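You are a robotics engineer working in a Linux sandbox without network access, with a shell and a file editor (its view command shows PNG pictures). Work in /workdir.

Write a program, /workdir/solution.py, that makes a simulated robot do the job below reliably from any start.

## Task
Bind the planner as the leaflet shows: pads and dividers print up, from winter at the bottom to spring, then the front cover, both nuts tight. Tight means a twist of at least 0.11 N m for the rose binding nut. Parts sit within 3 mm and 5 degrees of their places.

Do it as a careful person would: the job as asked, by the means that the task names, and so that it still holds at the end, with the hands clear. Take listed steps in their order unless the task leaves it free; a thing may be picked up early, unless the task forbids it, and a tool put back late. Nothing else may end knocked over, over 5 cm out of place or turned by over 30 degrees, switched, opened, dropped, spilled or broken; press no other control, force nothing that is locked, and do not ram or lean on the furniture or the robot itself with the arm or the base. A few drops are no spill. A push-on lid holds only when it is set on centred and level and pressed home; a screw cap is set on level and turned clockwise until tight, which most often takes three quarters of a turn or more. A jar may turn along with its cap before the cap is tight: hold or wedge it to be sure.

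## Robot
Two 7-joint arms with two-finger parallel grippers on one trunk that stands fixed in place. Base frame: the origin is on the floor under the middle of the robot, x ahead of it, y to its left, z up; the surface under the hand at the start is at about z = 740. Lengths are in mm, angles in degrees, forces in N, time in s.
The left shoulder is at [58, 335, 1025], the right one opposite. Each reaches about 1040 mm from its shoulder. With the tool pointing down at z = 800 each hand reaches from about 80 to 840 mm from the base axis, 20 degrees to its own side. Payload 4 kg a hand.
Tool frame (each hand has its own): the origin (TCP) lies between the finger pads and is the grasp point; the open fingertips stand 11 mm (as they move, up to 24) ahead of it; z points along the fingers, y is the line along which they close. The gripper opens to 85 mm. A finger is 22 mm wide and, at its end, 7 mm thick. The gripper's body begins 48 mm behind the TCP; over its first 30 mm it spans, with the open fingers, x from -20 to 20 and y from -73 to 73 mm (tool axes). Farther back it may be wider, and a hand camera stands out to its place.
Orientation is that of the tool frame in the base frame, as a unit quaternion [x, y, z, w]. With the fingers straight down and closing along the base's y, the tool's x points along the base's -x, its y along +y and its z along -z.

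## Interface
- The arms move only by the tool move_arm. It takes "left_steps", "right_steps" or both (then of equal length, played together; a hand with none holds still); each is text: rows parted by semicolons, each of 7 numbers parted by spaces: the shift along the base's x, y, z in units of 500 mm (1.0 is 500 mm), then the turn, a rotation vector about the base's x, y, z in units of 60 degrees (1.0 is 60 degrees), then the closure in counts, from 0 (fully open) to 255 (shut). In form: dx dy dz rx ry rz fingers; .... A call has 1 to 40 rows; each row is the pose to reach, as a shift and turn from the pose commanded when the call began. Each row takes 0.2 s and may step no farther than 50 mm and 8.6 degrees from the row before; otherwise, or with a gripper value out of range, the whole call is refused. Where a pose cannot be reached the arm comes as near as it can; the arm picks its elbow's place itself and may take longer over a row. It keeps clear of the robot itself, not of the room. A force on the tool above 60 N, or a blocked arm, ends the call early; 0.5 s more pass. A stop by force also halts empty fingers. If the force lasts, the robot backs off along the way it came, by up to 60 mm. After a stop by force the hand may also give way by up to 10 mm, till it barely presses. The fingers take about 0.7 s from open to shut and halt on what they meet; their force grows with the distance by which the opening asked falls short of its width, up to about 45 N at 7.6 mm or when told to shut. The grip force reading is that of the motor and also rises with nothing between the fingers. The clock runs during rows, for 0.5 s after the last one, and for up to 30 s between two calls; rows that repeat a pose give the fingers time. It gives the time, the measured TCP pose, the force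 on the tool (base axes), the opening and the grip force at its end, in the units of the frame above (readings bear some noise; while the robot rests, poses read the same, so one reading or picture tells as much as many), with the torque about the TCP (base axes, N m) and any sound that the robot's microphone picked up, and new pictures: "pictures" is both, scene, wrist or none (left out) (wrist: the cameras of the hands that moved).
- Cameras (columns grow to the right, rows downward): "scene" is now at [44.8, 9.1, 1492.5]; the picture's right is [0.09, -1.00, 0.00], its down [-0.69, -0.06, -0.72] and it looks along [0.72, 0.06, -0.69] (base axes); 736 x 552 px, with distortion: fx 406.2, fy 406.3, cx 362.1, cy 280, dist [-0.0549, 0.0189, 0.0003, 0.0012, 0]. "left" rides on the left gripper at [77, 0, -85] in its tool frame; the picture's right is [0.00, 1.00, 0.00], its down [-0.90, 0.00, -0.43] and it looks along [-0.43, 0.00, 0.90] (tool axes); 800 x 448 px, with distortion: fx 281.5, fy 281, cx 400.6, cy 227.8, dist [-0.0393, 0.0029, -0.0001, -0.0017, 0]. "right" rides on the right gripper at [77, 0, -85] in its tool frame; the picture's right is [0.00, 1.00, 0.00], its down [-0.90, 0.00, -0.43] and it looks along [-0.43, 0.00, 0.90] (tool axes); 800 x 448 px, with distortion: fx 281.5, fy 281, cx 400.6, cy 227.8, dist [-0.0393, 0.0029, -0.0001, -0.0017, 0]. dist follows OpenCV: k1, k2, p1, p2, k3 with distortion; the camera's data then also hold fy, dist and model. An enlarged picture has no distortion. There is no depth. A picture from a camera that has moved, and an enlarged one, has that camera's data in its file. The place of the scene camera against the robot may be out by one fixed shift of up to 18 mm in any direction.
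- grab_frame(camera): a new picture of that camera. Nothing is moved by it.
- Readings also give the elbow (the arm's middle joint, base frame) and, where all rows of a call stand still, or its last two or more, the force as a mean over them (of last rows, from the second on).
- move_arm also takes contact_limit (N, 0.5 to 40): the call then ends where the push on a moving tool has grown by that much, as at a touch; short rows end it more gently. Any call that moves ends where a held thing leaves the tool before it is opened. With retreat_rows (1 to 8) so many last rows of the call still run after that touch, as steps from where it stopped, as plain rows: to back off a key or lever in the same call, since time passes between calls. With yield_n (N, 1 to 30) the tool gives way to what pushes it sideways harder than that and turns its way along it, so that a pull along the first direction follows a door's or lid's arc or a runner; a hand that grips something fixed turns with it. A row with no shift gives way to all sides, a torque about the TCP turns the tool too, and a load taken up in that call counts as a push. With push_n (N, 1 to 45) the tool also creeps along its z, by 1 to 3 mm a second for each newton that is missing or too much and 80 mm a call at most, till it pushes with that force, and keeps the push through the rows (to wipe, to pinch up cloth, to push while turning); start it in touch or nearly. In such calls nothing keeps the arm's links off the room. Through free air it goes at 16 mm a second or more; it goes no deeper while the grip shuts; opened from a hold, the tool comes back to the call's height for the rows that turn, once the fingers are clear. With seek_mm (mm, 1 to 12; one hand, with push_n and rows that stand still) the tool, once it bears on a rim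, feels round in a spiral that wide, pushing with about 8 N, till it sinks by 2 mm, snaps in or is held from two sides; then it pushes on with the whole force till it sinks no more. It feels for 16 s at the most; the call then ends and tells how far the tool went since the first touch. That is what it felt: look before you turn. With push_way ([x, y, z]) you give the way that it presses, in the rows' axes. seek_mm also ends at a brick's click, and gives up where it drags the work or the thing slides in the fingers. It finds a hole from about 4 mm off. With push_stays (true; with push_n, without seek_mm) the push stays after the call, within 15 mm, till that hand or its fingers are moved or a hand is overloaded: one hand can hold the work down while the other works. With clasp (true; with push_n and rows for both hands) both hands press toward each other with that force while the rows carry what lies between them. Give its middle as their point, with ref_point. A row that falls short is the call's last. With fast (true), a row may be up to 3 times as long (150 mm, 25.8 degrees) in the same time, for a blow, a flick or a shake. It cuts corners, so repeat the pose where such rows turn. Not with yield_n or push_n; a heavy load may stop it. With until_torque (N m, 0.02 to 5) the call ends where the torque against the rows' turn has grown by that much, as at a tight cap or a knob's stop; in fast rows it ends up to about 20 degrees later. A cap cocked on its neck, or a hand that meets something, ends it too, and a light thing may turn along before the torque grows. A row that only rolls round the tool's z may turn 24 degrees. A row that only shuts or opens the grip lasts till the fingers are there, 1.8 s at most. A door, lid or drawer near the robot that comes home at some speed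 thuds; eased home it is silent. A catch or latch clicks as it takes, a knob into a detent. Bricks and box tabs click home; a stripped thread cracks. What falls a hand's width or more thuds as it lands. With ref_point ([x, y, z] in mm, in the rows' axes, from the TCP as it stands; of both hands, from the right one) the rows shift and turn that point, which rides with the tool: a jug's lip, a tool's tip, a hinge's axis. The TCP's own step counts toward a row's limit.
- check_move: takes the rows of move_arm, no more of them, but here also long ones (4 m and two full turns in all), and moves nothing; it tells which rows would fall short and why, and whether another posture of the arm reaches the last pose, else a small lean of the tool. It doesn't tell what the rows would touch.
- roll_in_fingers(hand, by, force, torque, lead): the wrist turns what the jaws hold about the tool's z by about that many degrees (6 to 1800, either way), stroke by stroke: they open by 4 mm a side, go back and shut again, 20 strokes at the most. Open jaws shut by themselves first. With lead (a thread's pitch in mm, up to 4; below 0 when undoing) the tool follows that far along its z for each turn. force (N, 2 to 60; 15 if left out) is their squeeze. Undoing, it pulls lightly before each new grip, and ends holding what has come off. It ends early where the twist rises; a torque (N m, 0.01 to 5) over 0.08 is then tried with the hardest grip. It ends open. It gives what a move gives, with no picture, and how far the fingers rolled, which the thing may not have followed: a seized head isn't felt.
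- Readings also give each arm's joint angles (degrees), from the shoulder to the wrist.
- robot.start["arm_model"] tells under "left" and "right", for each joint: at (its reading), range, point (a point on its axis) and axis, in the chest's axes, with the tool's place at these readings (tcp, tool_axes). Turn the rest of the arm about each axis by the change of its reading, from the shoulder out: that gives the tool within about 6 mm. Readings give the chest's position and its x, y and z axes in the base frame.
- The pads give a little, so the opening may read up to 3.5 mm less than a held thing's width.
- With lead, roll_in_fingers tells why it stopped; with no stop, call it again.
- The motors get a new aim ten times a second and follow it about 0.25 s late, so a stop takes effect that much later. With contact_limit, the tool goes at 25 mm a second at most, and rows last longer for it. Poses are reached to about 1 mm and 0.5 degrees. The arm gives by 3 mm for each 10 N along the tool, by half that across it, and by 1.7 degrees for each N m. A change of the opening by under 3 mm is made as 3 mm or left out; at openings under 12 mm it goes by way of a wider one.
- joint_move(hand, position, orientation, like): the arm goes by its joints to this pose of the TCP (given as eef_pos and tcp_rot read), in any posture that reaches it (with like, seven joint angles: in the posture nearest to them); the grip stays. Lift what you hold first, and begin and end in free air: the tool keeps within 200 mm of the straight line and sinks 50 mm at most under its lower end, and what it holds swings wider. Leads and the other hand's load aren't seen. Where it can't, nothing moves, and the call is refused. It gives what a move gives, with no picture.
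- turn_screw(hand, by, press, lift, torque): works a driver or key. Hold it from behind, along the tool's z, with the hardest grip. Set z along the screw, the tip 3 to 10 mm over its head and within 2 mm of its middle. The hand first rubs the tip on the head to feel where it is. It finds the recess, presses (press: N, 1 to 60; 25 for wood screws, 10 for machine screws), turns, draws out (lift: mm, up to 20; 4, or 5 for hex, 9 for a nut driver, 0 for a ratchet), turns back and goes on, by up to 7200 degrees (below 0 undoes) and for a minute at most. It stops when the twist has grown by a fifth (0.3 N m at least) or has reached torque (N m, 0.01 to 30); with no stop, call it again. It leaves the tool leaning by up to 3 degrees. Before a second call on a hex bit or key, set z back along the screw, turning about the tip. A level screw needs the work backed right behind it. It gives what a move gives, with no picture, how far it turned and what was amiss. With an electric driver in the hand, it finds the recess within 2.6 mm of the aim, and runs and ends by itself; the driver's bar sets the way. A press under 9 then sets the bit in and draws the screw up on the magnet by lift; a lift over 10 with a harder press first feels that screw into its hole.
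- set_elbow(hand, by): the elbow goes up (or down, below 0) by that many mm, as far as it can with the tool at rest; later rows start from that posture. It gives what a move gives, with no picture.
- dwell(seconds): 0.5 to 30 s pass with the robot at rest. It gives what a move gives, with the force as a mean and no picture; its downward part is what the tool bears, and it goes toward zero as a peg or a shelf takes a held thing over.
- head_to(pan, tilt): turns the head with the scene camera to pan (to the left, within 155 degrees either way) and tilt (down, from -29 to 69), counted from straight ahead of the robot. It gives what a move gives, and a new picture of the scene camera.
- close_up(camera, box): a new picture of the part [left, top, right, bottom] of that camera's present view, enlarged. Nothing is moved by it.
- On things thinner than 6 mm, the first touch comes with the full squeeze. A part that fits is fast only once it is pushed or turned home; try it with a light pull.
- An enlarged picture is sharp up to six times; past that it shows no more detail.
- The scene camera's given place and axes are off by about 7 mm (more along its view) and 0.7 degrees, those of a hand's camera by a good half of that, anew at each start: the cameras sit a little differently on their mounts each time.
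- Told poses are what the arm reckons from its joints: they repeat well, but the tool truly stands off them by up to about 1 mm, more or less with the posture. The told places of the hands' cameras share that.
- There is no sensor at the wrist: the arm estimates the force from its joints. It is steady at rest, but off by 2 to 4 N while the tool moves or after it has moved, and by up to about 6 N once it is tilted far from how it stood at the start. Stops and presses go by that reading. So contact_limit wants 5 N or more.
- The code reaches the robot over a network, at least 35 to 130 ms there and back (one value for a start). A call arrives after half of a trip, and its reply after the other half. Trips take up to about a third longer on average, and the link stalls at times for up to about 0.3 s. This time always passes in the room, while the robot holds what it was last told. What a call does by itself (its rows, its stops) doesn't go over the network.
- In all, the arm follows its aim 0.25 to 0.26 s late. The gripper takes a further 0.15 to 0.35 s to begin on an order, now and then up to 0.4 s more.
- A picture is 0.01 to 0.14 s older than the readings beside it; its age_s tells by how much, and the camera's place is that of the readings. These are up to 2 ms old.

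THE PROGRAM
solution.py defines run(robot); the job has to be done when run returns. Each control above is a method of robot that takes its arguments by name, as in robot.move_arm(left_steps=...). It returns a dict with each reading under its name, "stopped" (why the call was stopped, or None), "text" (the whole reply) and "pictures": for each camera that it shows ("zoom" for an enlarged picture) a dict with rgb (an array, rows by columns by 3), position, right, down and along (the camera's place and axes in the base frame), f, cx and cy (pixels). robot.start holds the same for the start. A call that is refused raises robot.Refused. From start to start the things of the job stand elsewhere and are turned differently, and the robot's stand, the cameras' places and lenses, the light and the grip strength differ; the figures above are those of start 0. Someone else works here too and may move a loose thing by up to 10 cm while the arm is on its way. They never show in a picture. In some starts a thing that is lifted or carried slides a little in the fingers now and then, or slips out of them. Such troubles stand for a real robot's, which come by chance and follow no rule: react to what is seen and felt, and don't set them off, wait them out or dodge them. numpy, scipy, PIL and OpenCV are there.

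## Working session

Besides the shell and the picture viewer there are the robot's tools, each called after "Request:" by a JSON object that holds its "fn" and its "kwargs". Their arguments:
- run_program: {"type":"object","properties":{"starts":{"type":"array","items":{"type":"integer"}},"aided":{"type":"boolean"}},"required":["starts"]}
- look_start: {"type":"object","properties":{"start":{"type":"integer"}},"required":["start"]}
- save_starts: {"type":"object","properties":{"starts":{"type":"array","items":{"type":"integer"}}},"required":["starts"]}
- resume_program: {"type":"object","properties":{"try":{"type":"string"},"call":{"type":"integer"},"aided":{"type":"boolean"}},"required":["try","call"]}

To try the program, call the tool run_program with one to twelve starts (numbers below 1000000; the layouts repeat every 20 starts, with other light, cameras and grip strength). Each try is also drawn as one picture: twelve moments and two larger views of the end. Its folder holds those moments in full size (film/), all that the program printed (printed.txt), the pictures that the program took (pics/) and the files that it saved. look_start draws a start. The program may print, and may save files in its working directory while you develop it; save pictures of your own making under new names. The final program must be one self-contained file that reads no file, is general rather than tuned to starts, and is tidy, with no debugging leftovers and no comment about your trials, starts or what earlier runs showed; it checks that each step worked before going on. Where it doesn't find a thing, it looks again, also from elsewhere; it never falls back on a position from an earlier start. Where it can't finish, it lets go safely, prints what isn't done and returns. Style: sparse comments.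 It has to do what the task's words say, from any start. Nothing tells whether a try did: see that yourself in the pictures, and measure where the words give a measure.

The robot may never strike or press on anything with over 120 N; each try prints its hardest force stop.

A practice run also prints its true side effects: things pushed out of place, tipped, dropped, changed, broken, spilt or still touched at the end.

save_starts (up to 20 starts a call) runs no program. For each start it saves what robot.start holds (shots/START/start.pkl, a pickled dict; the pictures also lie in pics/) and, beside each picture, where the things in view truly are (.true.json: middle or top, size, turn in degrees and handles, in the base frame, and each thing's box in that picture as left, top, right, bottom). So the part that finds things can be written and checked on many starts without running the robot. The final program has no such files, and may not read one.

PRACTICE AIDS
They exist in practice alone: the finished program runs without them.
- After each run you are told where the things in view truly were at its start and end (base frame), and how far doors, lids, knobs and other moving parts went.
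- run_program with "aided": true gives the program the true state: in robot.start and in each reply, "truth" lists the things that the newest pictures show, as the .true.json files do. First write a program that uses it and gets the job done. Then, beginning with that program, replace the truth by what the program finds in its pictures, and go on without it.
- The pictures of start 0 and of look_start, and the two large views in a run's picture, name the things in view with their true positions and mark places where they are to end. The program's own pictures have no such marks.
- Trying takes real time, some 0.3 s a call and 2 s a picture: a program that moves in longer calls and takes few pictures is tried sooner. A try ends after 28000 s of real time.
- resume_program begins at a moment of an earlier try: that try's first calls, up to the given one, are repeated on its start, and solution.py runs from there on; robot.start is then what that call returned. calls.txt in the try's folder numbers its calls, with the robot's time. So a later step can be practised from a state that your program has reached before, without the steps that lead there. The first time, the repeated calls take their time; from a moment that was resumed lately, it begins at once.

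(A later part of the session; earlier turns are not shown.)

```bash
cd /workdir; sed -n 520,1050p dev/sol.py
```

```text
        self.robot, self.name = robot, name
        self.side = 1 if name == "left" else -1
        self.shoulder = np.array([58, 335 * self.side, 1025.0])
        self.home = np.array([590, 280 * self.side, 1010.0])
        self.reply, self.opening = robot.start, 85.0
        self.commanded = self.at, self.axes
        self.eye = Eye()
        self.lens = View(robot.start["pictures"][name], self.eye)
        self.lens_at = self.axes.T @ (self.lens.told_at - self.at)
        self.lens_axes = self.axes.T @ self.lens.told_axes

    def read(self, key):
        return np.array(self.reply[self.name + "_" + key], float)

    @property
    def at(self):
        return self.read("eef_pos")

    @property
    def axes(self):
        return Rotation.from_quat(self.read("tcp_rot")).as_matrix()

    @property
    def width(self):
        return float(self.read("gripper_width"))

    @property
    def loaded(self):
        return self.opening == SHUT and self.width > 1

    @property
    def parked(self):
        return np.linalg.norm(self.at - self.home) < 12

    def reaches(self, at, axes):
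        return 330 < np.linalg.norm(at - WRIST * axes[:, 2] - self.shoulder) < REACH

    def facing(self, point):
        return bearing(point - self.shoulder)

    def hanging(self, at, yaw, least=0):
        """Tool axes pointing down with the camera toward `yaw`, tipped outward as far as the reach needs."""
        for lean in range(least, 45, 2):
            axes = turn(heading(self.facing(at) + 90), -lean) @ leaning(0, yaw)
            if self.reaches(at, axes):
                break
        return axes

    def steps(self, rows, at, axes):
        text = []
        for place, turned, opening in rows:
            numbers = np.r_[(place - at) / 500, turn_between(axes, turned) / 60]
            text.append(" ".join("%.6f" % v for v in numbers) + " %d" % round(255 * (1 - opening / 85)))
        return {self.name + "_steps": ";".join(text)}

    def can_follow(self, poses):
        rows = self.path(poses, 150, 30)
        try:
            return "fall short" not in self.robot.check_move(**self.steps(rows, self.at, self.axes))["text"]
        except self.robot.Refused:
            return False

    def play(self, rows, braced=False, **options):
        """Runs rows of (place, axes, opening); gives the reason for a stop, or None.

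        A hand that is braced on something fixed stands off its commanded pose, so its rows count from that.
        """
        at, axes = self.commanded if braced else (self.at, self.axes)
        for first in range(0, len(rows), 40):
            part = rows[first:first + 40]
            self.reply = self.robot.move_arm(**self.steps(part, at, axes), **options)
            at, axes, self.opening = part[-1]
            if self.reply["stopped"]:
                at, axes = self.at, self.axes
                break
        self.commanded = at, axes
        return self.reply["stopped"]

    def path(self, poses, step, swing=8.3):
        at, axes, rows = self.at, self.axes, []
        for place, turned in poses:
            spin = turn_between(axes, turned)
            count = int(np.ceil(max(np.linalg.norm(place - at) / step, np.linalg.norm(spin) / swing, 1)))
            for share in np.arange(1, count + 1) / count:
                between = Rotation.from_rotvec(spin * share, degrees=True).as_matrix() @ axes
                rows.append((at + (place - at) * share, between, self.opening))
            at, axes = place, turned
        return rows

    def go(self, *poses, step=40, settle=0):
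        """Moves through the poses in free air."""
        for route in (poses, poses[-1:]):
            rows = self.path(route, step)
            stopped = self.play(rows + rows[-1:] * settle)
            if stopped:
                break
            if np.linalg.norm(self.at - poses[-1][0]) < 5:
                return
        if stopped or np.linalg.norm(self.at - poses[-1][0]) > 12:
            raise Retry("the %s hand did not arrive (%s)" % (self.name, stopped or "out of reach"))

    def shift(self, by, **options):
        self.go((self.at + by, self.axes), **options)

    def feel(self, at, axes, limit=8, step=5):
        """Moves slowly toward a pose; tells whether something stopped the hand."""
        return bool(self.play(self.path([(at, axes)], step), contact_limit=limit))

    def grip(self, opening):
        self.play([(self.at, self.axes, opening)])

    def park(self):
        """Goes to the waiting place at its own side, with the elbow up."""
        axes = leaning(0)
        for attempt in range(2):
            try:
                self.reply = self.robot.joint_move(hand=self.name, position=self.home.tolist(), like=ELBOW_UP,
                                                   orientation=Rotation.from_matrix(axes).as_quat().tolist())
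                break
            except self.robot.Refused:
                self.go((self.home, axes))
        if not self.parked:
            raise Retry("the %s hand did not reach its waiting place" % self.name)

    def raise_elbow(self):
        self.reply = self.robot.set_elbow(hand=self.name, by=300)

    def aim(self, camera_at, axes):
        """Brings the camera to that place, with the fingers out of its way."""
        self.opening = 85.0
        self.go((camera_at - axes @ CAMERA, axes), settle=2)

    def look(self):
        return View(self.robot.grab_frame(camera=self.name)["pictures"][self.name], self.eye)

    def zoom(self, point, half_width):
        lens = self.lens
        lens.told_at, lens.told_axes = self.at + self.axes @ self.lens_at, self.axes @ self.lens_axes
        half = half_width * lens.focal[0] / ((point - lens.at) @ lens.axes[:, 2]) * lens.size / lens.size[0]
        half = np.minimum(half, lens.size / 2)
        middle = np.clip(lens.project(point), half, lens.size - half)
        box = np.r_[np.maximum(middle - half, 0), np.minimum(middle + half, lens.size)]
        return View(self.robot.close_up(camera=self.name, box=box.tolist())["pictures"]["zoom"], self.eye)


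def hand_points(opening):
    """Points on the outside of the hand and wrist, in tool axes."""
    inner = opening / 2
    layers = [(FINGERTIP, 11, inner, inner + 7), (14, 11, inner, inner + 13), (0, 11, inner, inner + 13),
              (-14, 14, inner, inner + 18), (-30, 20, 0, inner + 34), (-48, 20, 0, 68), (-78, 38, 0, 68)]
    layers += [(z, 45, 0, 45) for z in range(-110, -311, -40)]
    points = [(x, sign * y, z) for z, half, low, high in layers for x in np.linspace(-half, half, 5)
              for y in np.linspace(low, high, 4) for sign in (-1, 1)]
    points += [(x, y, z) for x, z in ((-60, -75), (-60, -100), (60, -72), (92, -75)) for y in (-30, 0, 30)]
    return np.array(points)


def face_grip(sheet, way, side):
    """The grip on the middle of an edge that points along `way`, in the sheet's own frame."""
    return -way * (np.array([sheet.length, sheet.depth, 0]) / 2 + 3), frame(way, side * Z)


def holding(sheet_pose, tool_pose):
    """A sheet's hold: the middle of its holes and its axes in the tool frame."""
    (middle, axes), (at, tool) = sheet_pose, tool_pose
    return tool.T @ (middle + POST_AHEAD * axes[:, 1] - at), tool.T @ axes


def lies_flat(middle, axes):
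    return middle[2] < TABLE + 3 and axes[2, 2] > 0.9999


def ready_to_thread(arm, sheet, hold):
    usual = holding((np.zeros(3), np.eye(3)), face_grip(sheet, Y, arm.side))
    return np.linalg.norm(hold[0] - usual[0]) < 5 and np.linalg.norm(turn_between(hold[1], usual[1])) < 5


def nut_grip(foot, lean, yaw, back=2.5):
    """Pose that takes a nut by its rim: the fingers' near corners just clear its floor, `back` behind its axis."""
    axes = leaning(lean, yaw)
    corner = foot - back * heading(yaw) + (1.5 + max(0, -2 * FINGER_HALF * axes[2, 0])) * Z
    return corner + FINGER_HALF * axes[:, 0] - FINGERTIP * axes[:, 2], axes


class Rack:
    """A rack of standing sheets, served by the arm on its side."""

    def __init__(self, arm, sheets, centre, yaw):
        self.arm, self.centre, self.yaw = arm, centre, yaw
        self.slots = sheets
        self.half_length = SLOT_PITCH * len(sheets) / 2 + 8

    def place_of(self, sheet):
        return np.r_[self.centre[:2], SLOT_FLOOR + sheet.depth] + self.slots[sheet] * heading(self.yaw + 90)

    def boxes(self):
        along, across, foot = heading(self.yaw), heading(self.yaw + 90), np.r_[self.centre[:2], 0]
        rails = [block(foot + s * 56 * along, self.yaw, 12, self.half_length, TABLE + 35) for s in (-1, 1)]
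        ends = [block(foot + s * (self.half_length - 8) * across, self.yaw, 68, 10, TABLE + 64) for s in (-1, 1)]
        return rails + ends

    def box_of(self, sheet):
        top = self.place_of(sheet) + TAB * (sheet in DIVIDERS) * Z
        return block(top, self.yaw, sheet.length / 2, 4, top[2])


Nut = namedtuple("Nut", "foot bore")


# ---------------------------------------------------------------- the job

class Job:
    def __init__(self, robot):
        self.robot = robot
        self.arms = [Arm(robot, "left"), Arm(robot, "right")]
        self.to_do = [sheet.name for sheet in ORDER] + ["left nut", "right nut"]
        self.stack_top = JIG_TOP
        self.jig, self.jig_yaw, self.edge = None, 0.0, None
        self.racks, self.tips, self.loose_nuts, self.capped = [], {}, [], {}
        self.lifted = {}

    def work(self):
        self.persist(self.survey)
        for sheet in ORDER:
            self.persist(self.bind, sheet)
            self.to_do.remove(sheet.name)
        for arm in self.arms:
            self.persist(self.fit_nut, arm, tries=12)
            self.to_do.remove(arm.name + " nut")

    def persist(self, step, *args, tries=6):
        for attempt in range(tries):
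            try:
                return step(*args)
            except (Retry, self.robot.Refused) as trouble:
                reason = str(trouble)
                print("Trying again:", reason)
                self.clear_hands()
        raise Stuck(reason)

    def other(self, arm):
        return self.arms[arm is self.arms[0]]

    def post(self, side):
        return self.jig + turn(Z, self.jig_yaw) @ (POST_AHEAD, side * POST_GAP / 2, POST_TOP - JIG_TOP)

    def front(self, height):
        """The place above the middle of the free table between its edge and the jig."""
        return np.r_[self.jig[0] - 157, self.jig[1], height]

    def obstacles(self):
        """The jig, its posts, the racks and the sheets that still stand in them."""
        layers = (12, 114, TABLE + 10), (70, 93, JIG_TOP), (58, 80, self.stack_top)
        boxes = [block(self.jig, self.jig_yaw, *layer) for layer in layers]
        boxes += [block(self.post(side), 0, 11, 11, max(POST_TOP, self.stack_top + NUT_HEIGHT)) for side in (-1, 1)]
        for rack in self.racks:
            boxes += rack.boxes() + [rack.box_of(sheet) for sheet in rack.slots if sheet not in self.lifted]
        return boxes

    def clear_hands(self):
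        """Sets down what the hands hold and parks them, the higher one first."""
        for arm in sorted(self.arms, key=lambda a: -a.at[2]):
            for step in (self.let_go, self.withdraw, self.let_go, self.withdraw):
                try:
                    step(arm)
                except (Retry, self.robot.Refused) as trouble:
                    print("While clearing the hands:", trouble)
                if arm.parked and not arm.loaded:
                    break
            else:
                raise Stuck("the %s hand does not come clear" % arm.name)

    def let_go(self, arm):
        if not arm.loaded:
            if arm.axes[2, 2] > -0.5:
                arm.shift(-40 * arm.axes[:, 2], step=10)
            return
        if arm.width < 8:
            spot = self.front(995)
            across = arm.facing(spot) + (90 if twist(arm.axes) > arm.facing(spot) else -90)
            arm.go((np.r_[arm.at[:2], 995], arm.axes), (spot, arm.hanging(spot, across, 20)))
        arm.feel(np.r_[arm.at[:2], TABLE + 20], arm.axes, limit=6)
        arm.grip(arm.width + 9)
        arm.shift(-45 * arm.axes[:, 2], step=10)

    def withdraw(self, arm):
        if arm.at[2] < 955:
            back = -50 * heading(arm.facing(arm.at)) * (arm.at[0] > 680)
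            arm.go((arm.at + 25 * Z, arm.axes), (np.r_[(arm.at + back)[:2], 960], arm.axes))
        arm.park()

    # ------------------------------------------------------------ finding things

    def overview(self, arm, y, x=610):
        arm.aim(np.array([x, y, 1120.0]), leaning(28))
        return arm.look()

    def watch_posts(self, arm):
        arm.aim(np.r_[min(self.post(0)[0] - 5, 810), self.jig[1], 1045], leaning(28))

    def survey(self):
        """Finds the jig, calibrates the hand cameras on it, and reads the racks."""
        for arm in self.arms:
            arm.park()
        views = {arm: [self.overview(arm, 150 * arm.side)] for arm in self.arms}
        for arm in self.arms:
            arm.eye.mount = np.zeros(6)
            arm.eye.balance(views[arm][0])
        found = find_jig(sum(views.values(), []))
        for arm in self.arms:
            found = found or find_jig([self.overview(arm, 300 * arm.side, 660)])
        if not found:
            raise Retry("the jig was not found")
        self.jig, self.jig_yaw = found
        for arm in self.arms:
            views[arm] += [self.overview(arm, self.jig[1] + arm.side * out, 630) for out in (260, 380)]
        outlines, close = [views[arm][0] for arm in self.arms], {}
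        for arm in self.arms:
            for swing in (-45, 45):
                yaw = arm.facing(self.jig) + swing * arm.side
                arm.aim(self.jig - 104 * heading(yaw) + 245 * Z, leaning(35, yaw))
                outlines.append(arm.zoom(self.jig, 160))
            self.watch_posts(arm)
            outlines.append(arm.zoom(self.jig, 130))
            close[arm] = arm.zoom(self.post(0), 65)
            self.withdraw(arm)
        self.jig, self.jig_yaw, misfit = calibrate(outlines, [arm.eye for arm in self.arms], *found)
        if misfit > 0.8:
            raise Retry("the views of the jig disagree")
        for arm in self.arms:
            tips = [find_tip(close[arm], self.post(side)) for side in (-1, 1)]
            if any(tip is None for tip in tips) or abs(np.linalg.norm(tips[1] - tips[0]) - POST_GAP) > 2:
                raise Retry("the posts were not found")
            self.tips[arm] = close[arm].rescaled(np.array(tips), POST_GAP / np.linalg.norm(tips[1] - tips[0]))
        self.edge = find_table_edge(sum(views.values(), []), self.jig)
        self.racks = self.read_racks(views, self.arms) or self.read_racks(views, self.arms[::-1])
        if not self.racks:
            raise Retry("the racks were not found")

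    def read_racks(self, views, arms):
        racks = []
        for arm, sheets in zip(arms, (DIVIDERS + [FRONT_COVER], PADS)):
            offsets = (np.arange(len(sheets)) - (len(sheets) - 1) / 2) * SLOT_PITCH
            near = np.array([700, self.jig[1] + 280 * arm.side])
            _, centre, yaw, each = find_slots(views[arm], dict.fromkeys(offsets, sheets), near,
                                              np.arange(-51, 52, 3), 160)
            scores = np.array([[each[offset, sheet] for offset in offsets] for sheet in sheets])
            rows, cols = linear_sum_assignment(-scores)
            if scores[rows, cols].mean() < 0.18 or scores[rows, cols].min() < 0.04:
                return None
            racks.append(Rack(arm, dict(zip(sheets, offsets[cols])), centre, yaw))
        return racks

    def refind_rack(self, rack):
        """Looks for a rack that is not where it was, by the sheets still in it."""
        arm = rack.arm
        self.withdraw(arm)
        views = [self.overview(arm, rack.centre[1] + arm.side * out, 630) for out in (-120, 0, 70)]
        slots = {offset: [sheet] for sheet, offset in rack.slots.items() if sheet.name in self.to_do}
        score, centre, yaw, _ = find_slots(views, slots, rack.centre, rack.yaw + np.arange(-36, 37, 3), 130)
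        if score > 0.15:
            rack.centre, rack.yaw = centre, yaw

    # ------------------------------------------------------------ sheets

    def bind(self, sheet):
        rack = next(rack for rack in self.racks if sheet in rack.slots)
        if sheet not in self.lifted or self.in_slot(rack, sheet):
            taken = rack.arm, self.pick_sheet(rack, sheet)
        else:
            taken = self.recover_sheet(sheet)
        if taken:
            self.carry_sheet(sheet, *taken)
            self.thread_sheet(sheet, *taken)
        self.stack_top += sheet.thick

    def in_slot(self, rack, sheet):
        arm, top = rack.arm, rack.place_of(sheet)
        arm.aim(np.r_[(top - 50 * heading(rack.yaw))[:2], 1100], leaning(28, rack.yaw))
        score, seen, _ = find_edge(arm.zoom(top, 190), sheet, top, rack.yaw)
        if score > 0.7 * self.lifted[sheet] and abs((seen - top) @ heading(rack.yaw + 90)) < 6:
            return True
        self.withdraw(arm)
        return False

    def edge_grip(self, arm, top, yaw):
        for lean in range(25):
            axes = leaning(lean, yaw)
            if arm.reaches(top + 50 * Z - 3 * axes[:, 2], axes):
                break
        return top - 3 * axes[:, 2], axes

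    def pick_sheet(self, rack, sheet):
        """Lifts the sheet from its slot; gives its holes' middle and its axes in the tool frame."""
        arm = rack.arm
        top, yaw = rack.place_of(sheet), rack.yaw
        for attempt in range(6):
            at, axes = self.edge_grip(arm, top, yaw)
            arm.opening = 85.0
            arm.go((at + 48 * Z, axes), settle=2)
            score, seen, seen_yaw = find_edge(arm.look(), sheet, top, yaw)
            if score < 0.35:
                self.refind_rack(rack)
                top, yaw = rack.place_of(sheet), rack.yaw
                continue
            steady = abs((seen - top) @ heading(yaw + 90)) < 4 and abs(seen_yaw - yaw) < 3
            top, yaw = seen, seen_yaw
            if steady:
                break
        else:
            self.lifted[sheet] = 0.7
            raise Retry("the %s was not found in its rack" % sheet.name)
        rack.yaw = yaw
        rack.centre = top - rack.slots[sheet] * heading(yaw + 90)
        at, axes = self.edge_grip(arm, top, yaw)
        arm.opening = AJAR
        arm.go((at + 48 * Z, axes), settle=3)
        if arm.feel(at, axes):
            raise Retry("the fingers met something above the %s" % sheet.name)
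        score, seen, _ = find_edge(arm.look(), sheet, top, yaw)
        if score < 0.2 or abs((seen - top) @ heading(yaw + 90)) > 3:
            raise Retry("the %s is not between the fingers" % sheet.name)
        self.lifted[sheet] = score
        self.pinch(arm, sheet)
        hold = holding((top - sheet.depth / 2 * Z, frame(-arm.side * heading(yaw + 90), -Z)), (arm.at, arm.axes))
        above = arm.at + 138 * Z
        pulls = [pull for pull in range(0, 140, 10) if arm.reaches(above - pull * heading(yaw), arm.axes)]
        arm.shift(36 * Z, step=12)
        self.check_hold(arm, sheet.thick, sheet.name)
        arm.go((above - min(pulls, default=140) * heading(yaw), arm.axes), step=30)
        self.check_hold(arm, sheet.thick, sheet.name)
        return hold

    def pinch(self, arm, sheet):
        arm.grip(SHUT)
        if not self.holds(arm, sheet.thick):
            arm.grip(AJAR)
            raise Retry("the fingers did not close on the %s" % sheet.name)

    @staticmethod
    def holds(arm, size):
        return max(0.8, size - 3.5) < arm.width < size + 2

    def check_hold(self, arm, size, name):
        if arm.width < max(0.8, size - 3.5):
            raise Retry("the %s slipped from the fingers" % name)

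    def tilt(self, sheet):
        """Axes of a sheet on its way down the posts: the near edge is high, to make room for a finger."""
        return turn(Z, self.jig_yaw) @ turn(Y, 9 if sheet.thick > 3 else 11) @ frame(Z, X)

    def sheet_pose(self, sheet, hold, holes):
        axes = self.tilt(sheet) @ hold[1].T
        return holes - axes @ hold[0], axes

    def carry_sheet(self, sheet, arm, hold):
        """Takes the sheet low over the free table, swings it level in the arm's own plane and up to the posts."""
        low = self.front(922)
        out, high = arm.facing(low), np.r_[low[:2], max(arm.at[2], low[2])]
        start, across = twist(arm.axes), out + 90 * arm.side
        stations = (high, start, 0), (low, start, 6), (low, (start + across) / 2, 12), (low, across, 14)
        arm.go(*((at, arm.hanging(at, yaw, lean)) for at, yaw, lean in stations), step=30)
        self.check_hold(arm, sheet.thick, sheet.name)
        poses = []
        for pitch, reach in ((27, 640), (54, 670), (80, 700)):
            at = low + max(0, reach - np.linalg.norm(level(low - arm.shoulder))) * heading(out)
            poses.append((at, turn(heading(out + 90), -pitch) @ leaning(0, across)))
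        final = self.sheet_pose(sheet, hold, self.post(0) + 16 * Z)
        arm.go(*poses, (final[0] + 55 * Z, final[1]), final)
        self.check_hold(arm, sheet.thick, sheet.name)

    def thread_sheet(self, sheet, arm, hold):
        """Lines the holes up with the posts under the other hand's camera, lowers the sheet and lets go."""
        watcher = self.other(arm)
        self.watch_posts(watcher)
        tips = self.tips[watcher]
        a, b = self.tilt(sheet)[:, 1], -self.tilt(sheet)[:, 0]
        face = sheet.thick / 2 * Z
        low = np.r_[tips.mean(0)[:2], max(self.stack_top + (6 if sheet.thick > 3 else 3.5), TABLE + 56)] + face
        for attempt in range(4):
            hold = self.line_up(arm, watcher, sheet, hold)
            arm.feel(*self.sheet_pose(sheet, hold, low), step=3)
            self.check_hold(arm, sheet.thick, sheet.name)
            rise = sheet_rise(watcher.zoom(self.post(0) - 20 * X, 105), sheet, low + face, a, b)
            if -6 < rise < POST_TOP - 1 - (low + face)[2] and arm.at[2] < self.sheet_pose(sheet, hold, low)[0][2] + 4:
                break
            arm.go(self.sheet_pose(sheet, hold, np.r_[low[:2], POST_TOP + 10]), step=8, settle=1)
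        else:
            raise Retry("the %s does not go onto the posts" % sheet.name)
        arm.grip(sheet.thick + 9)
        arm.shift(-45 * a, step=8)
        top = np.r_[low[:2], self.stack_top + sheet.thick]
        flat = heading(self.jig_yaw), heading(self.jig_yaw + 90)
        view = watcher.zoom(self.post(0) - 20 * X, 105)
        rise = sheet_rise(view, sheet, top, *flat)
        if not -5 < rise < POST_TOP - 1 - top[2] or not shows_print(view, top, *flat):
            raise Retry("the %s does not lie on the stack" % sheet.name)
        self.withdraw(watcher)
        self.withdraw(arm)

    def line_up(self, arm, watcher, sheet, hold):
        """Centres the holes just above the tips; gives the hold as measured."""
        tips = self.tips[watcher]
        goal = np.r_[tips.mean(0)[:2], POST_TOP + 4 + sheet.thick / 2]
        for attempt in range(6):
            self.check_hold(arm, sheet.thick, sheet.name)
            axes = arm.axes @ hold[1]
            a, b, face = axes[:, 1], -axes[:, 0], sheet.thick / 2 * axes[:, 2]
            view = watcher.zoom(self.post(0) - 20 * X, 105)
            holes = find_holes(view, arm.at + arm.axes @ hold[0] + face, a, b)
            if holes is None:
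                arm.shift(np.array([-6, 4 * (-1) ** attempt, 0]), settle=1)
                continue
            middle = holes.mean(0)
            if not shows_print(view, middle, a, b):
                raise Retry("the %s shows no print" % sheet.name)
            skew = bearing(holes[1] - holes[0]) - bearing(tips[1] - tips[0])
            axes = turn(axes[:, 2], skew - bearing(b) + self.jig_yaw + 90) @ axes
            hold = arm.axes.T @ (middle - face - arm.at), arm.axes.T @ axes
            centred = np.linalg.norm(level(holes - tips), axis=1).max() < 0.7 + 0.15 * attempt
            if centred and middle[2] < goal[2] + face[2] + 4:
                return hold
            arm.go(self.sheet_pose(sheet, hold, goal), step=10, settle=1)
        if holes is None:
            raise Retry("the holes of the %s were not found" % sheet.name)
        return hold

    # ------------------------------------------------------------ a sheet that has slipped from the fingers

    def recover_sheet(self, sheet):
        """Takes the sheet up again; gives the arm and its hold, or None if it has dropped onto the posts."""
```

```bash
cd /workdir; sed -n 1050,1600p dev/sol.py
```

```text
        """Takes the sheet up again; gives the arm and its hold, or None if it has dropped onto the posts."""
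        for attempt in range(8):
            middle, axes = self.locate_sheet(sheet)
            seat = np.r_[self.jig[:2], self.stack_top + sheet.thick / 2]
            if np.linalg.norm(middle - seat) < 6 and abs(axes[2, 2]) > 0.997:
                if self.read_sheet(sheet, middle, axes)[2, 2] < 0:
                    raise Stuck("the %s lies print down on the posts" % sheet.name)
                return None
            grip = self.plan_face_grip(sheet, middle, axes)
            if grip is None:
                self.drag_sheet(sheet, middle, axes)
                continue
            axes = self.read_sheet(sheet, middle, axes)
            arm, hold = self.lift_sheet(sheet, middle, axes, *grip)
            for handed in range(3):
                if ready_to_thread(arm, sheet, hold):
                    return arm, hold
                arm, hold = self.hand_over(sheet, arm, hold)
        raise Retry("the %s could not be taken up" % sheet.name)

    def locate_sheet(self, sheet):
        """Looks over the table; gives the sheet's middle and its axes, with z up and x along its long edges."""
        twins = [rack.box_of(other) for rack in self.racks for other in rack.slots
                 if other.colour == sheet.colour and other not in self.lifted]
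        hidden = [box.centre + np.array(list(product((-1, 1), (-1, 1), (0, 1)))) * (box.half + 3) @ box.axes.T
                  for box in twins]
        low, high = np.r_[self.edge - 30, self.jig[1] - 480, TABLE - 2], self.jig + (110, 480, 110)
        views = []
        for spots in (((45, 0), (165, 150), (65, 320)), ((130, -60), (60, 170), (150, 380))):
            for arm in self.arms:
                views += [self.overview(arm, self.jig[1] + arm.side * out, self.edge + x) for x, out in spots]
                self.withdraw(arm)
            score, middle, axes = find_stray(views, sheet, low, high, hidden)
            if score > 0.2:
                break
        else:
            raise Stuck("the %s is not on the table" % sheet.name)
        self.loose_nuts = [foot for score, foot in find_nuts(views, TABLE) if foot[0] > self.edge][:2]
        axes = frame(axes[:, 2] * np.sign(axes[2, 2]), axes[:, 1])
        if (middle + outline(sheet)[0] @ axes.T)[:, 2].max() < TABLE + sheet.thick + 6:
            return np.r_[middle[:2], TABLE + sheet.thick / 2], turn(Z, bearing(axes[:, 0]))
        return middle - sheet.thick / 2 * axes[2, 2] * axes[:, 2], axes

    def read_sheet(self, sheet, middle, axes):
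        """The same axes, turned so that y points to the holes and z out of the printed face."""
        for aside in (0, 70, -70, -400):
            spot = middle + 300 * level(axes[:, 2]) + aside * Y * (-1 if axes[1, 2] < 0 else 1)
            arm = self.arms[int(spot[1] < self.jig[1])]
            self.overview(arm, np.clip(spot[1], self.jig[1] - 400, self.jig[1] + 400), np.clip(spot[0], 540, 700))
            view = arm.zoom(middle, 190)
            self.withdraw(arm)
            up = axes[:, 2] * np.sign((view.at - middle) @ axes[:, 2])
            for a in (axes[:, 1], -axes[:, 1]):
                expected = middle + POST_AHEAD * a + sheet.thick / 2 * up
                holes = find_holes(view, expected, a, np.cross(up, a))
                if holes is not None and np.linalg.norm(np.cross(holes.mean(0) - expected, unit(view.at - expected))) < 8:
                    return frame(up if shows_print(view, expected, a, np.cross(up, a)) else -up, a)
        raise Retry("the holes of the %s were not found" % sheet.name)

    def plan_face_grip(self, sheet, middle, axes):
        """A grip on the sheet's faces that has room and is in reach, as (arm, place, axes), or None."""
        boxes = self.obstacles() + [Box(middle, axes, np.array([sheet.length, sheet.depth, sheet.thick]) / 2),
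                                    Box(np.r_[self.edge + 500, 0, TABLE - 100], np.eye(3), np.array([500, 2000, 100]))]
        hand, options = hand_points(LOOSE), []
        for (point, normal), skew, side in product(zip(*outline(sheet, count=5)), (0, -22, 22, -45, 45), (-1, 1)):
            way = turn(Z, skew) @ -normal
            point = point + (3 - abs(skew) / 9) * normal
            at, tool = middle + axes @ point, axes @ frame(way, side * Z)
            if tool[2, 2] > 0.3 or abs(at[1] - WRIST * tool[1, 2] - self.jig[1]) > 430:
                continue
            if np.any(np.abs(point + 14 * way)[:2] > (sheet.length / 2 - 7, sheet.depth / 2 - 7)):
                continue
            approach = at + np.array([0 * Z, -20 * tool[:, 2], -45 * tool[:, 2], 50 * Z - 45 * tool[:, 2]])
            room = clearance(approach[:, None] + hand @ tool.T, boxes)
            for arm in self.arms if room > 3 else ():
                across = abs(wrapped(bearing(tool[:, 2]) - arm.facing(at))) * np.linalg.norm(tool[:2, 2])
                roll = abs(wrapped(twist(tool) - arm.facing(at)))
                if across < 60 and roll < 140 and arm.reaches(at, tool):
                    off_middle = np.linalg.norm(np.cross(point, way))
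                    cramped = max(0, 340 - np.linalg.norm(level(at - WRIST * tool[:, 2])))
                    merit = min(room, 9) - off_middle / 12 - cramped / 12 - across / 30 - roll / 90
                    options.append((merit, arm, at, tool))
        for _, arm, at, tool in sorted(options, key=lambda option: -option[0])[:25]:
            if arm.can_follow(self.way_to_grip(arm, sheet, middle, axes, at, tool) + [(at, tool)]):
                return arm, at, tool
        return None

    def way_from_grip(self, arm, sheet, middle, axes, at, tool):
        """Poses that lift the gripped sheet clear and let it hang over the free table."""
        held, centre = tool.T @ (middle - at), self.front(950)
        out = arm.facing(centre)
        turned = turn(Z, out - bearing(tool[:, 2])) @ tool if tool[2, 2] > -0.7 else tool
        ahead = centre + max(0, 720 - np.linalg.norm(level(centre - arm.shoulder))) * heading(out) * (tool[2, 2] > -0.7)
        load = np.r_[hand_points(10) @ tool.T, middle - at + outline(sheet)[0] @ axes.T]
        for rise in range(90, 230, 20):
            if clearance(np.linspace(at + rise * Z, ahead - tool @ held, 8)[:, None] + load, self.obstacles()) > 20:
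                break
        down = arm.hanging(centre + 70 * Z, twist(turned), 10)
        return [(at + rise * Z, tool), (ahead - turned @ held, turned), (centre - down @ held, down)]

    def way_to_grip(self, arm, sheet, middle, axes, at, tool):
        (up, _), ahead, hung = self.way_from_grip(arm, sheet, middle, axes, at, tool)
        return [hung, ahead, (up - 45 * tool[:, 2], tool), (at - 45 * tool[:, 2], tool)]

    def lift_sheet(self, sheet, middle, axes, arm, at, tool):
        arm.opening = LOOSE
        for pose in self.way_to_grip(arm, sheet, middle, axes, at, tool):
            arm.go(pose, settle=1)
        if arm.feel(at, tool) and np.linalg.norm(arm.at - at) > 5:
            raise Retry("the fingers met something beside the %s" % sheet.name)
        self.pinch(arm, sheet)
        hold = holding((middle, axes), (arm.at, arm.axes))
        up, ahead, hung = self.way_from_grip(arm, sheet, middle, axes, at, tool)
        arm.go(up, ahead, step=25)
        arm.raise_elbow()
        arm.go(hung, step=25)
        self.check_hold(arm, sheet.thick, sheet.name)
        return arm, hold

    def hand_over(self, sheet, giver, hold):
        """Passes the sheet to the other hand, which takes the edge opposite the holes if that is free."""
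        taker = self.other(giver)
        given = POST_AHEAD * Y - hold[1].T @ hold[0], hold[1].T
        for way in (Y, X, -X, -Y):
            taken = face_grip(sheet, way, taker.side)
            angle = wrapped(bearing(way) - bearing(given[1][:, 2]))
            hands = [at + hand_points(AJAR) @ axes.T for at, axes in (given, taken)]
            if abs(angle) > 60 and cdist(*hands).min() > 20:
                break
        pointing = turn(X, -giver.side * abs(angle) / 2) @ -Z
        axes = frame(giver.side * np.sign(angle) * X, pointing) @ frame(Z, unit(level(given[1][:, 2]))).T
        middle = self.front(np.interp(abs(angle), (90, 180), (900, 980)))
        (at, tool), (to, other_tool) = ((middle + axes @ at, axes @ tool) for at, tool in (given, taken))
        between = giver.hanging(middle + 70 * Z, (twist(giver.axes) + twist(tool)) / 2)
        giver.go((middle + 20 * Z + between @ given[1].T @ given[0], between), step=25)
        giver.go((at, tool), step=25, settle=1)
        self.check_hold(giver, sheet.thick, sheet.name)
        taker.opening = AJAR
        taker.go((to - 90 * other_tool[:, 2], other_tool), (to - 35 * other_tool[:, 2], other_tool), settle=1)
        if taker.feel(to, other_tool) and np.linalg.norm(taker.at - to) > 3:
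            raise Retry("the hands did not meet on the %s" % sheet.name)
        self.pinch(taker, sheet)
        giver.grip(AJAR)
        giver.shift(-90 * tool[:, 2], step=20)
        self.withdraw(giver)
        return taker, holding((np.zeros(3), np.eye(3)), taken)

    def drag_risk(self, rim, normals, shift):
        """How hard a sheet with that rim would run into things, or sweep a nut off the table."""
        boxes, swept = self.obstacles(), rim + np.linspace(0, 1, 17)[:, None, None] * shift
        risk = 3 * max(0, min(0, clearance(rim, boxes)) - clearance(swept, boxes) - 2)
        for foot in self.loose_nuts:
            hits = (np.linalg.norm(level(swept - foot), axis=2) < NUT_RADIUS + 4) & (swept[..., 2] < foot[2] + NUT_HEIGHT)
            hits = np.any(hits & (normals @ shift > 0), 1)
            if hits.any():
                pushed = (1 - np.argmax(hits) / 16) * shift
                lost = foot[0] + pushed[0] < min(foot[0], self.edge + 35)
                risk += np.linalg.norm(pushed) / 6 + 100 * lost + 2 * max(0, 25 - clearance(foot + pushed + Z, boxes))
        return risk

    def plan_drag(self, sheet, middle, axes):
        """The shift that brings a flat sheet to overhang the table's edge, or a raised one off what it rests on."""
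        goal, flat = self.edge + 16, lies_flat(middle, axes)
        rim, normals = (part @ axes.T for part in outline(sheet))
        lying = np.c_[rim[:, :2], np.full(len(rim), TABLE + 2)]
        best, plan = np.inf, None
        for way in map(heading, range(0, 360, 15)):
            to_edge = (goal - middle[0]) / min(way[0], -0.01)
            for length in (to_edge, 30, 60, 90, 120, 150):
                end = middle + length * way
                nearest = goal if flat else min(middle[0] + 1, self.edge + 65)
                if not 4 < length < 200 or end[0] < nearest - 2:
                    continue
                cost = self.drag_risk(middle + rim, normals, length * way) + length / 40 + abs(end[1] - self.jig[1]) / 30
                cost += self.drag_risk(level(end) + lying, normals, (goal - end[0]) * X) / 3 + (end[0] - goal) / 20
                cost += max(0, 4 - clearance(level(end) + lying, self.obstacles())) + 5 * (end[0] > goal + 1)
                if not flat:
                    cost -= min(length * (0.5 + 0.5 * way @ unit(level(axes[:, 2]) + 1e-6)), 80) / 4
                if cost < best:
                    best, plan = cost, length * way
        if best > 90:
            raise Stuck("there is no way to slide the %s clear" % sheet.name)
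        return plan

    def drag_spot(self, sheet, middle, axes, shift):
        """Where to press for the drag: over what bears the sheet, so that it neither tips nor wedges."""
        if lies_flat(middle, axes):
            return middle + 12 * X
        face = plane(middle, axes[:, 0], axes[:, 1], sheet.length / 2 - 12, sheet.depth / 2 - 10, 3).reshape(-1, 3)
        borne = face[distances(face - sheet.thick / 2 * Z, self.obstacles()) < 5]
        if not len(borne):
            downhill = unit(np.cross(axes[:, 2], np.cross(axes[:, 2], Z)) + 1e-9)
            return middle + downhill * (25 * (middle[0] > self.edge + 50) if axes[2, 2] > 0.96 else -25)
        along = (borne - middle) @ unit(shift) if axes[2, 2] > 0.98 else 3 * borne[:, 2]
        return borne[np.argmin(along + np.linalg.norm(np.cross(borne - middle, unit(shift)), axis=1) / 3)]

    def drag_sheet(self, sheet, middle, axes):
        """Slides the sheet under the shut fingertips."""
        shift = self.plan_drag(sheet, middle, axes)
        spot = self.drag_spot(sheet, middle, axes, shift) + sheet.thick / 2 * Z
        hand, options = hand_points(0), []
        boxes = self.obstacles() + [Box(middle, axes, np.array([sheet.length, sheet.depth, sheet.thick]) / 2)]
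        for arm, swing in product(self.arms, range(-90, 91, 30)):
            tool = arm.hanging(spot + 60 * Z, arm.facing(spot) + swing)
            at = spot - FINGERTIP * tool[:, 2]
            room = min(clearance(at + hand[hand[:, 2] < -20] @ tool.T, boxes),
                       clearance(np.linspace(at, at + shift, 8)[:, None] + hand[hand[:, 2] < 0] @ tool.T, boxes[:-1]))
            options.append((min(room, 20) - abs(swing) / 30 - np.linalg.norm(at - arm.shoulder) / 100, arm, at, tool))
        _, arm, at, tool = max(options, key=lambda option: option[0])
        arm.opening = SHUT
        arm.go((np.r_[at[:2], max(at[2] + 60, 930)], tool), (at + 25 * Z, tool), settle=2)
        arm.feel(at - 8 * Z, tool, limit=6)
        rows = arm.path([(arm.at, tool)] * 3 + [(arm.at + shift, tool)], 4 if lies_flat(middle, axes) else 2)
        arm.play(rows, push_n=10, push_way=[0, 0, -1])
        arm.shift(40 * Z, step=15)
        self.withdraw(arm)

    # ------------------------------------------------------------ nuts

    def room(self, points, foot):
        """Least distance of the points from whatever stands round a nut at `foot`."""
        nuts = [block(nut, 0, 11, 11, nut[2] + 20) for nut in self.loose_nuts if np.linalg.norm(nut - foot) > 15]
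        return clearance(points, [box for box in self.obstacles() + nuts if TABLE + box.half[2] > foot[2] + 2])

    def plan_grip(self, arm, foot, leans, yaws=None):
        """The roomiest grip on a nut at `foot`, as (clearance, lean, yaw, back), or None."""
        points, facing = hand_points(LOOSE), arm.facing(foot)
        best, plan = -np.inf, None
        for lean in leans:
            span = 40 if lean > 20 else 90
            for yaw in facing + np.arange(-span, span + 1, 10) if yaws is None else yaws:
                for back in (2.5,) if lean > 20 else (7, 11, 16):
                    at, axes = nut_grip(foot, lean, yaw, back)
                    if abs(yaw - facing) > span or not (arm.reaches(at, axes) and arm.reaches(at + 60 * Z, axes)):
                        continue
                    room = self.room(at + points @ axes.T, foot)
                    merit = min(room, 9) - abs(yaw - facing) / 30 - abs(back - 11) / 10
                    if merit > best:
                        best, plan = merit, (room, lean, yaw, back)
        return plan

    def free_spot(self, arm, lean):
        """A clear place on the table where the arm can let go of a nut at that lean, and the yaw for it."""
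        best, found = 3.0, None
        for x in self.edge + np.array([65, 90, 115]):
            for y in self.jig[1] + np.arange(-150, 151, 30):
                foot = np.array([x, y, TABLE])
                room = self.room(foot[None] + 5 * Z, foot - 20 * Z)
                plan = self.plan_grip(arm, foot, [lean], arm.facing(foot) + np.array([0, -30, 30, -60, 60]))
                if plan and plan[0] > 3 and min(room, 90) - abs(y - self.jig[1]) / 20 > best:
                    best, found = min(room, 90) - abs(y - self.jig[1]) / 20, (foot, plan[2])
        return found

    def stroke(self, arm):
        """The lean at which the arm can swing round its post, and the yaws where a stroke begins and ends."""
        post = self.post(arm.side)
        facing = arm.facing(post)
        for half in (42, 34, 26):
            for lean in range(30, 47):
                if arm.reaches(*nut_grip(post + 4 * Z, lean, facing + half)):
                    return lean, facing + half, facing - half
        raise Stuck("the %s post is out of reach" % arm.name)

    def search_nuts(self, arm):
        """Places where a loose nut seems to lie, the likeliest first."""
        for x, offsets in ((600, (90, -20)), (680, (300, 160)), (680, (-220, -100))):
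            viewer = arm if offsets[0] > 0 else self.other(arm)
            views = [self.overview(viewer, self.jig[1] + arm.side * out, x) for out in offsets]
            if viewer is not arm:
                self.withdraw(viewer)
            spots = []
            for floor in (TABLE, self.stack_top):
                for score, foot in find_nuts(views, floor):
                    local = np.abs((foot - self.jig) @ turn(Z, self.jig_yaw))
                    on_jig = local[0] < 70 and local[1] < 93
                    on_post = min(np.linalg.norm(level(foot - self.post(side))) for side in (-1, 1)) < 10
                    if on_jig == (floor > TABLE) and not on_post and self.edge < foot[0] < self.jig[0] + 70:
                        spots.append((score, foot))
            spots.sort(key=lambda spot: -spot[0])
            self.loose_nuts = [foot for score, foot in spots if score > 0.7][:2]
            yield from sorted(self.loose_nuts, key=lambda foot: -arm.side * foot[1])
            yield from [foot for score, foot in spots if score <= 0.7][:2]

    def inspect_nut(self, arm, foot):
        """Looks straight down on the place; gives the nut with the way its bore faces, or None."""
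        for attempt in range(3):
            yaw = arm.facing(foot)
            above = np.r_[foot[:2], max(foot[2] + 215, self.stack_top + 150)]
            arm.aim(above - 10 * heading(yaw), leaning(36, yaw))
            near = [spot for score, spot in find_nuts([arm.look()], foot[2])
                    if np.linalg.norm(spot - foot) < (125 if score > 0.75 else 15) and spot[0] > self.edge]
            if not near:
                return None
            seen = min(near, key=lambda spot: np.linalg.norm(spot - foot))
            moved, foot = np.linalg.norm(seen - foot) > 15, seen
            if not moved:
                break
        view = arm.zoom(foot + 10 * Z, 48)
        face = find_nut_face(view, foot + NUT_HEIGHT * Z, 8)
        if face is not None:
            floor = face[2] - NUT_HEIGHT if face[2] > foot[2] + NUT_HEIGHT + 5 else foot[2]
            return Nut(np.r_[face[:2], floor], Z if shows_bore(view, face, X, Y) else -Z)
        found = find_nut_on_edge(view, foot + NUT_RADIUS * Z)
        if found is None:
            return None
        middle, axis = found
        axis = axis * np.sign(axis @ heading(yaw))
        arm.aim(above - 100 * axis, leaning(36, (yaw + bearing(axis)) / 2))
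        near_face = middle - NUT_HEIGHT / 2 * axis
        toward = shows_bore(arm.zoom(near_face, 48), near_face, np.cross(Z, axis), Z)
        return Nut(middle - NUT_RADIUS * Z, -axis if toward else axis)

    def pick_nut(self, arm, foot, plan):
        at, axes = nut_grip(foot, *plan[1:])
        arm.opening = LOOSE
        arm.go((np.r_[at[:2], max(at[2] + 60, self.stack_top + 35)], axes), (at + 22 * Z, axes), settle=1)
        if arm.feel(at, axes, limit=7) and arm.at[2] > at[2] + 2:
            raise Retry("the fingers met something above the nut")
        arm.grip(SHUT)
        if not self.holds(arm, 2 * NUT_RADIUS):
            arm.grip(LOOSE)
            raise Retry("the fingers did not close on the nut")

    def lift_nut(self, arm):
        arm.go((np.r_[arm.at[:2], self.stack_top + 48], arm.axes), step=20)
        self.check_hold(arm, 2 * NUT_RADIUS, "nut")

    def rearrange_nut(self, first, nut):
        """Sets a nut down on a clear spot, tipped toward lying on its bore where it does not yet."""
        on_edge = abs(nut.bore[2]) < 0.5
        for tip in ((60, 0) if on_edge else (74, 0) if nut.bore[2] > 0 else (0,)):
            for arm in (first, self.other(first)):
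                yaws, way = None, 1
                if on_edge:
                    way = np.sign(nut.bore @ heading(arm.facing(nut.foot)))
                    yaws = [bearing(way * nut.bore)]
                plan = self.plan_grip(arm, nut.foot, [50 if way > 0 else -10] if tip else [0, 10, 20, 35], yaws)
                spot = plan and plan[0] > 0 and self.free_spot(arm, plan[1] - way * tip)
                if spot:
                    if arm is not first:
                        self.withdraw(first)
                    self.move_nut(arm, nut, plan, leaning(plan[1] - way * tip, spot[1]), spot[0])
                    if arm is not first:
                        self.withdraw(arm)
                    return spot[0]
        raise Retry("there is no room to take the nut")

    def move_nut(self, arm, nut, plan, axes, spot):
        self.pick_nut(arm, nut.foot, plan)

        def half_height(bore):
            return NUT_HEIGHT / 2 * abs(bore[2]) + NUT_RADIUS * np.linalg.norm(level(bore))

        held = arm.axes.T @ (nut.foot + half_height(nut.bore) * Z - arm.at)
        height = max(half_height(axes @ arm.axes.T @ nut.bore), -((hand_points(23) - held) @ axes[2]).min())
        at = spot + (height + 1.5) * Z - axes @ held
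        self.lift_nut(arm)
        arm.go((np.r_[at[:2], arm.at[2]], axes), (at + 12 * Z, axes), step=30)
        self.check_hold(arm, 2 * NUT_RADIUS, "nut")
        arm.feel(at, axes, limit=6)
        arm.grip(28.0)
        arm.grip(LOOSE)
        arm.shift(60 * Z, step=20)

    def fetch_nut(self, arm, lean):
        """Takes a nut that lies on its bore, at the lean that the post needs."""
        for foot in self.search_nuts(arm):
            for attempt in range(6):
                nut = self.inspect_nut(arm, foot)
                if nut is None:
                    break
                self.loose_nuts = [other for other in self.loose_nuts if np.linalg.norm(other - nut.foot) > 15]
                plan = self.plan_grip(arm, nut.foot, [lean]) if nut.bore[2] < -0.5 else None
                if plan and plan[0] > 2.5:
                    self.pick_nut(arm, nut.foot, plan)
                    return nut
                foot = self.rearrange_nut(arm, nut)
        raise Retry("no loose nut was found")

    def fit_nut(self, arm):
        if arm not in self.capped:
            self.capped[arm] = self.mount_nut(arm)
        self.tighten_nut(arm, self.capped[arm])

    def mount_nut(self, arm):
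        """Sets a nut on the arm's post and keeps hold of it; gives the post's tip."""
        lean, start, _ = self.stroke(arm)
        nut = self.fetch_nut(arm, lean)
        held = arm.axes.T @ (nut.foot + NUT_HEIGHT * Z - arm.at)
        self.lift_nut(arm)
        axes, ahead, tip = leaning(lean, start), heading(start), self.post(arm.side)
        for attempt in range(4):
            beside = tip - 23 * ahead + (NUT_HEIGHT + 7) * Z - axes @ held
            arm.go((beside + 12 * Z, axes), (beside, axes), step=30, settle=2)
            self.check_hold(arm, 2 * NUT_RADIUS, "nut")
            view = arm.zoom(tip - 15 * ahead + 10 * Z, 50)
            face, seen = find_nut_face(view, arm.at + arm.axes @ held, 9), find_tip(view, self.post(arm.side))
            if face is None or seen is None:
                continue
            held, tip = arm.axes.T @ (face - arm.at), seen
            for height in (4, 2.5):
                arm.go((tip + (NUT_HEIGHT + height) * Z - axes @ held, axes), step=10, settle=1)
            arm.shift(-7 * Z, step=1.5, settle=1)
            self.check_hold(arm, 2 * NUT_RADIUS, "nut")
            face = find_nut_face(arm.zoom(tip + 10 * Z, 40), arm.at + arm.axes @ held, 6)
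            if face is not None and np.linalg.norm(level(face - tip)) < 1.0 and face[2] < POST_TOP + NUT_HEIGHT + 1:
                return tip
            arm.shift(10 * Z, step=5)
        self.set_nut_aside(arm, lean, held)
        raise Retry("the nut did not go onto the post")

    def set_nut_aside(self, arm, lean, held):
        spot = self.free_spot(arm, lean)
        if spot:
            axes = leaning(lean, spot[1])
            at = spot[0] + (NUT_HEIGHT + 8) * Z - axes @ held
            arm.go((np.r_[at[:2], arm.at[2] + 10], axes), (at, axes), step=30)

    def nut_level(self, arm, tip, guess):
        """Height of the underside of the nut on that post."""
        for half_width in (40, 60):
            face = find_nut_face(arm.zoom(tip, half_width), np.r_[tip[:2], guess + NUT_HEIGHT], 5)
            if face is not None and np.linalg.norm(level(face - tip)) < 3:
                return face[2] - NUT_HEIGHT
        del self.capped[arm]
        raise Retry("the %s nut is not on its post" % arm.name)

    def tighten_nut(self, arm, tip):
        """Turns the nut clockwise in strokes until it is down and stays put under the full grip."""
        lean, start, end = self.stroke(arm)
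        yaws = np.linspace(start, end, 11)
        seat, foot, levels = self.stack_top, POST_TOP - 2, []

        def row(yaw, height, opening):
            return (*nut_grip(np.r_[tip[:2], max(height, seat + 0.5)], lean, yaw), opening)

        if arm.opening != SHUT:
            at, axes, arm.opening = row(start, foot, LOOSE)
            arm.go((at + 40 * Z, axes), (at + 15 * Z, axes), settle=2)
            foot = self.nut_level(arm, tip, foot)
            arm.feel(*row(start, foot, LOOSE)[:2])
        for count in range(80):
            braced = arm.opening == SHUT
            at, axes = arm.commanded if braced else row(start, foot, SHUT)[:2]
            grip = [] if braced else [(at, axes, LOOSE), (at, axes, SHUT)]
            press = 2.5 * (foot > POST_TOP - 3 and not braced)
            spins = [turn(Z, yaw - start) for yaw in yaws[1:]]
            if arm.play(grip + [(tip + spin @ (at - tip) - press * Z, spin @ axes, SHUT) for spin in spins], braced):
                raise Retry("a stroke on the %s nut was stopped" % arm.name)
            gripped = self.holds(arm, 2 * NUT_RADIUS)
            foot -= THREAD_PITCH * (start - end) / 360
            back = [(*arm.commanded, LOOSE)] + [row(yaw, foot, LOOSE) for yaw in yaws[-2::-1]]
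            if arm.play(back + back[-1:], braced=True):
                raise Retry("the fingers caught on the %s nut" % arm.name)
            if count % 4 == 0 or not gripped:
                foot = self.nut_level(arm, tip, max(foot, seat))
                if not gripped:
                    raise Retry("the fingers did not close on the %s nut" % arm.name)
                levels.append(foot)
                if len(levels) > 2 and levels[-3] - foot < (start - end) / 100 and foot < seat + 2.5:
                    arm.shift(45 * Z, step=15)
                    return self.withdraw(arm)
        raise Stuck("the %s nut does not come down" % arm.name)


def run(robot):
    job = Job(robot)
    try:
        job.work()
        print("The planner is bound.")
    except Stuck as trouble:
        with suppress(Stuck):
            job.clear_hands()
        print("Stopped: %s. Not done: %s." % (trouble, ", ".join(job.to_do)))
```

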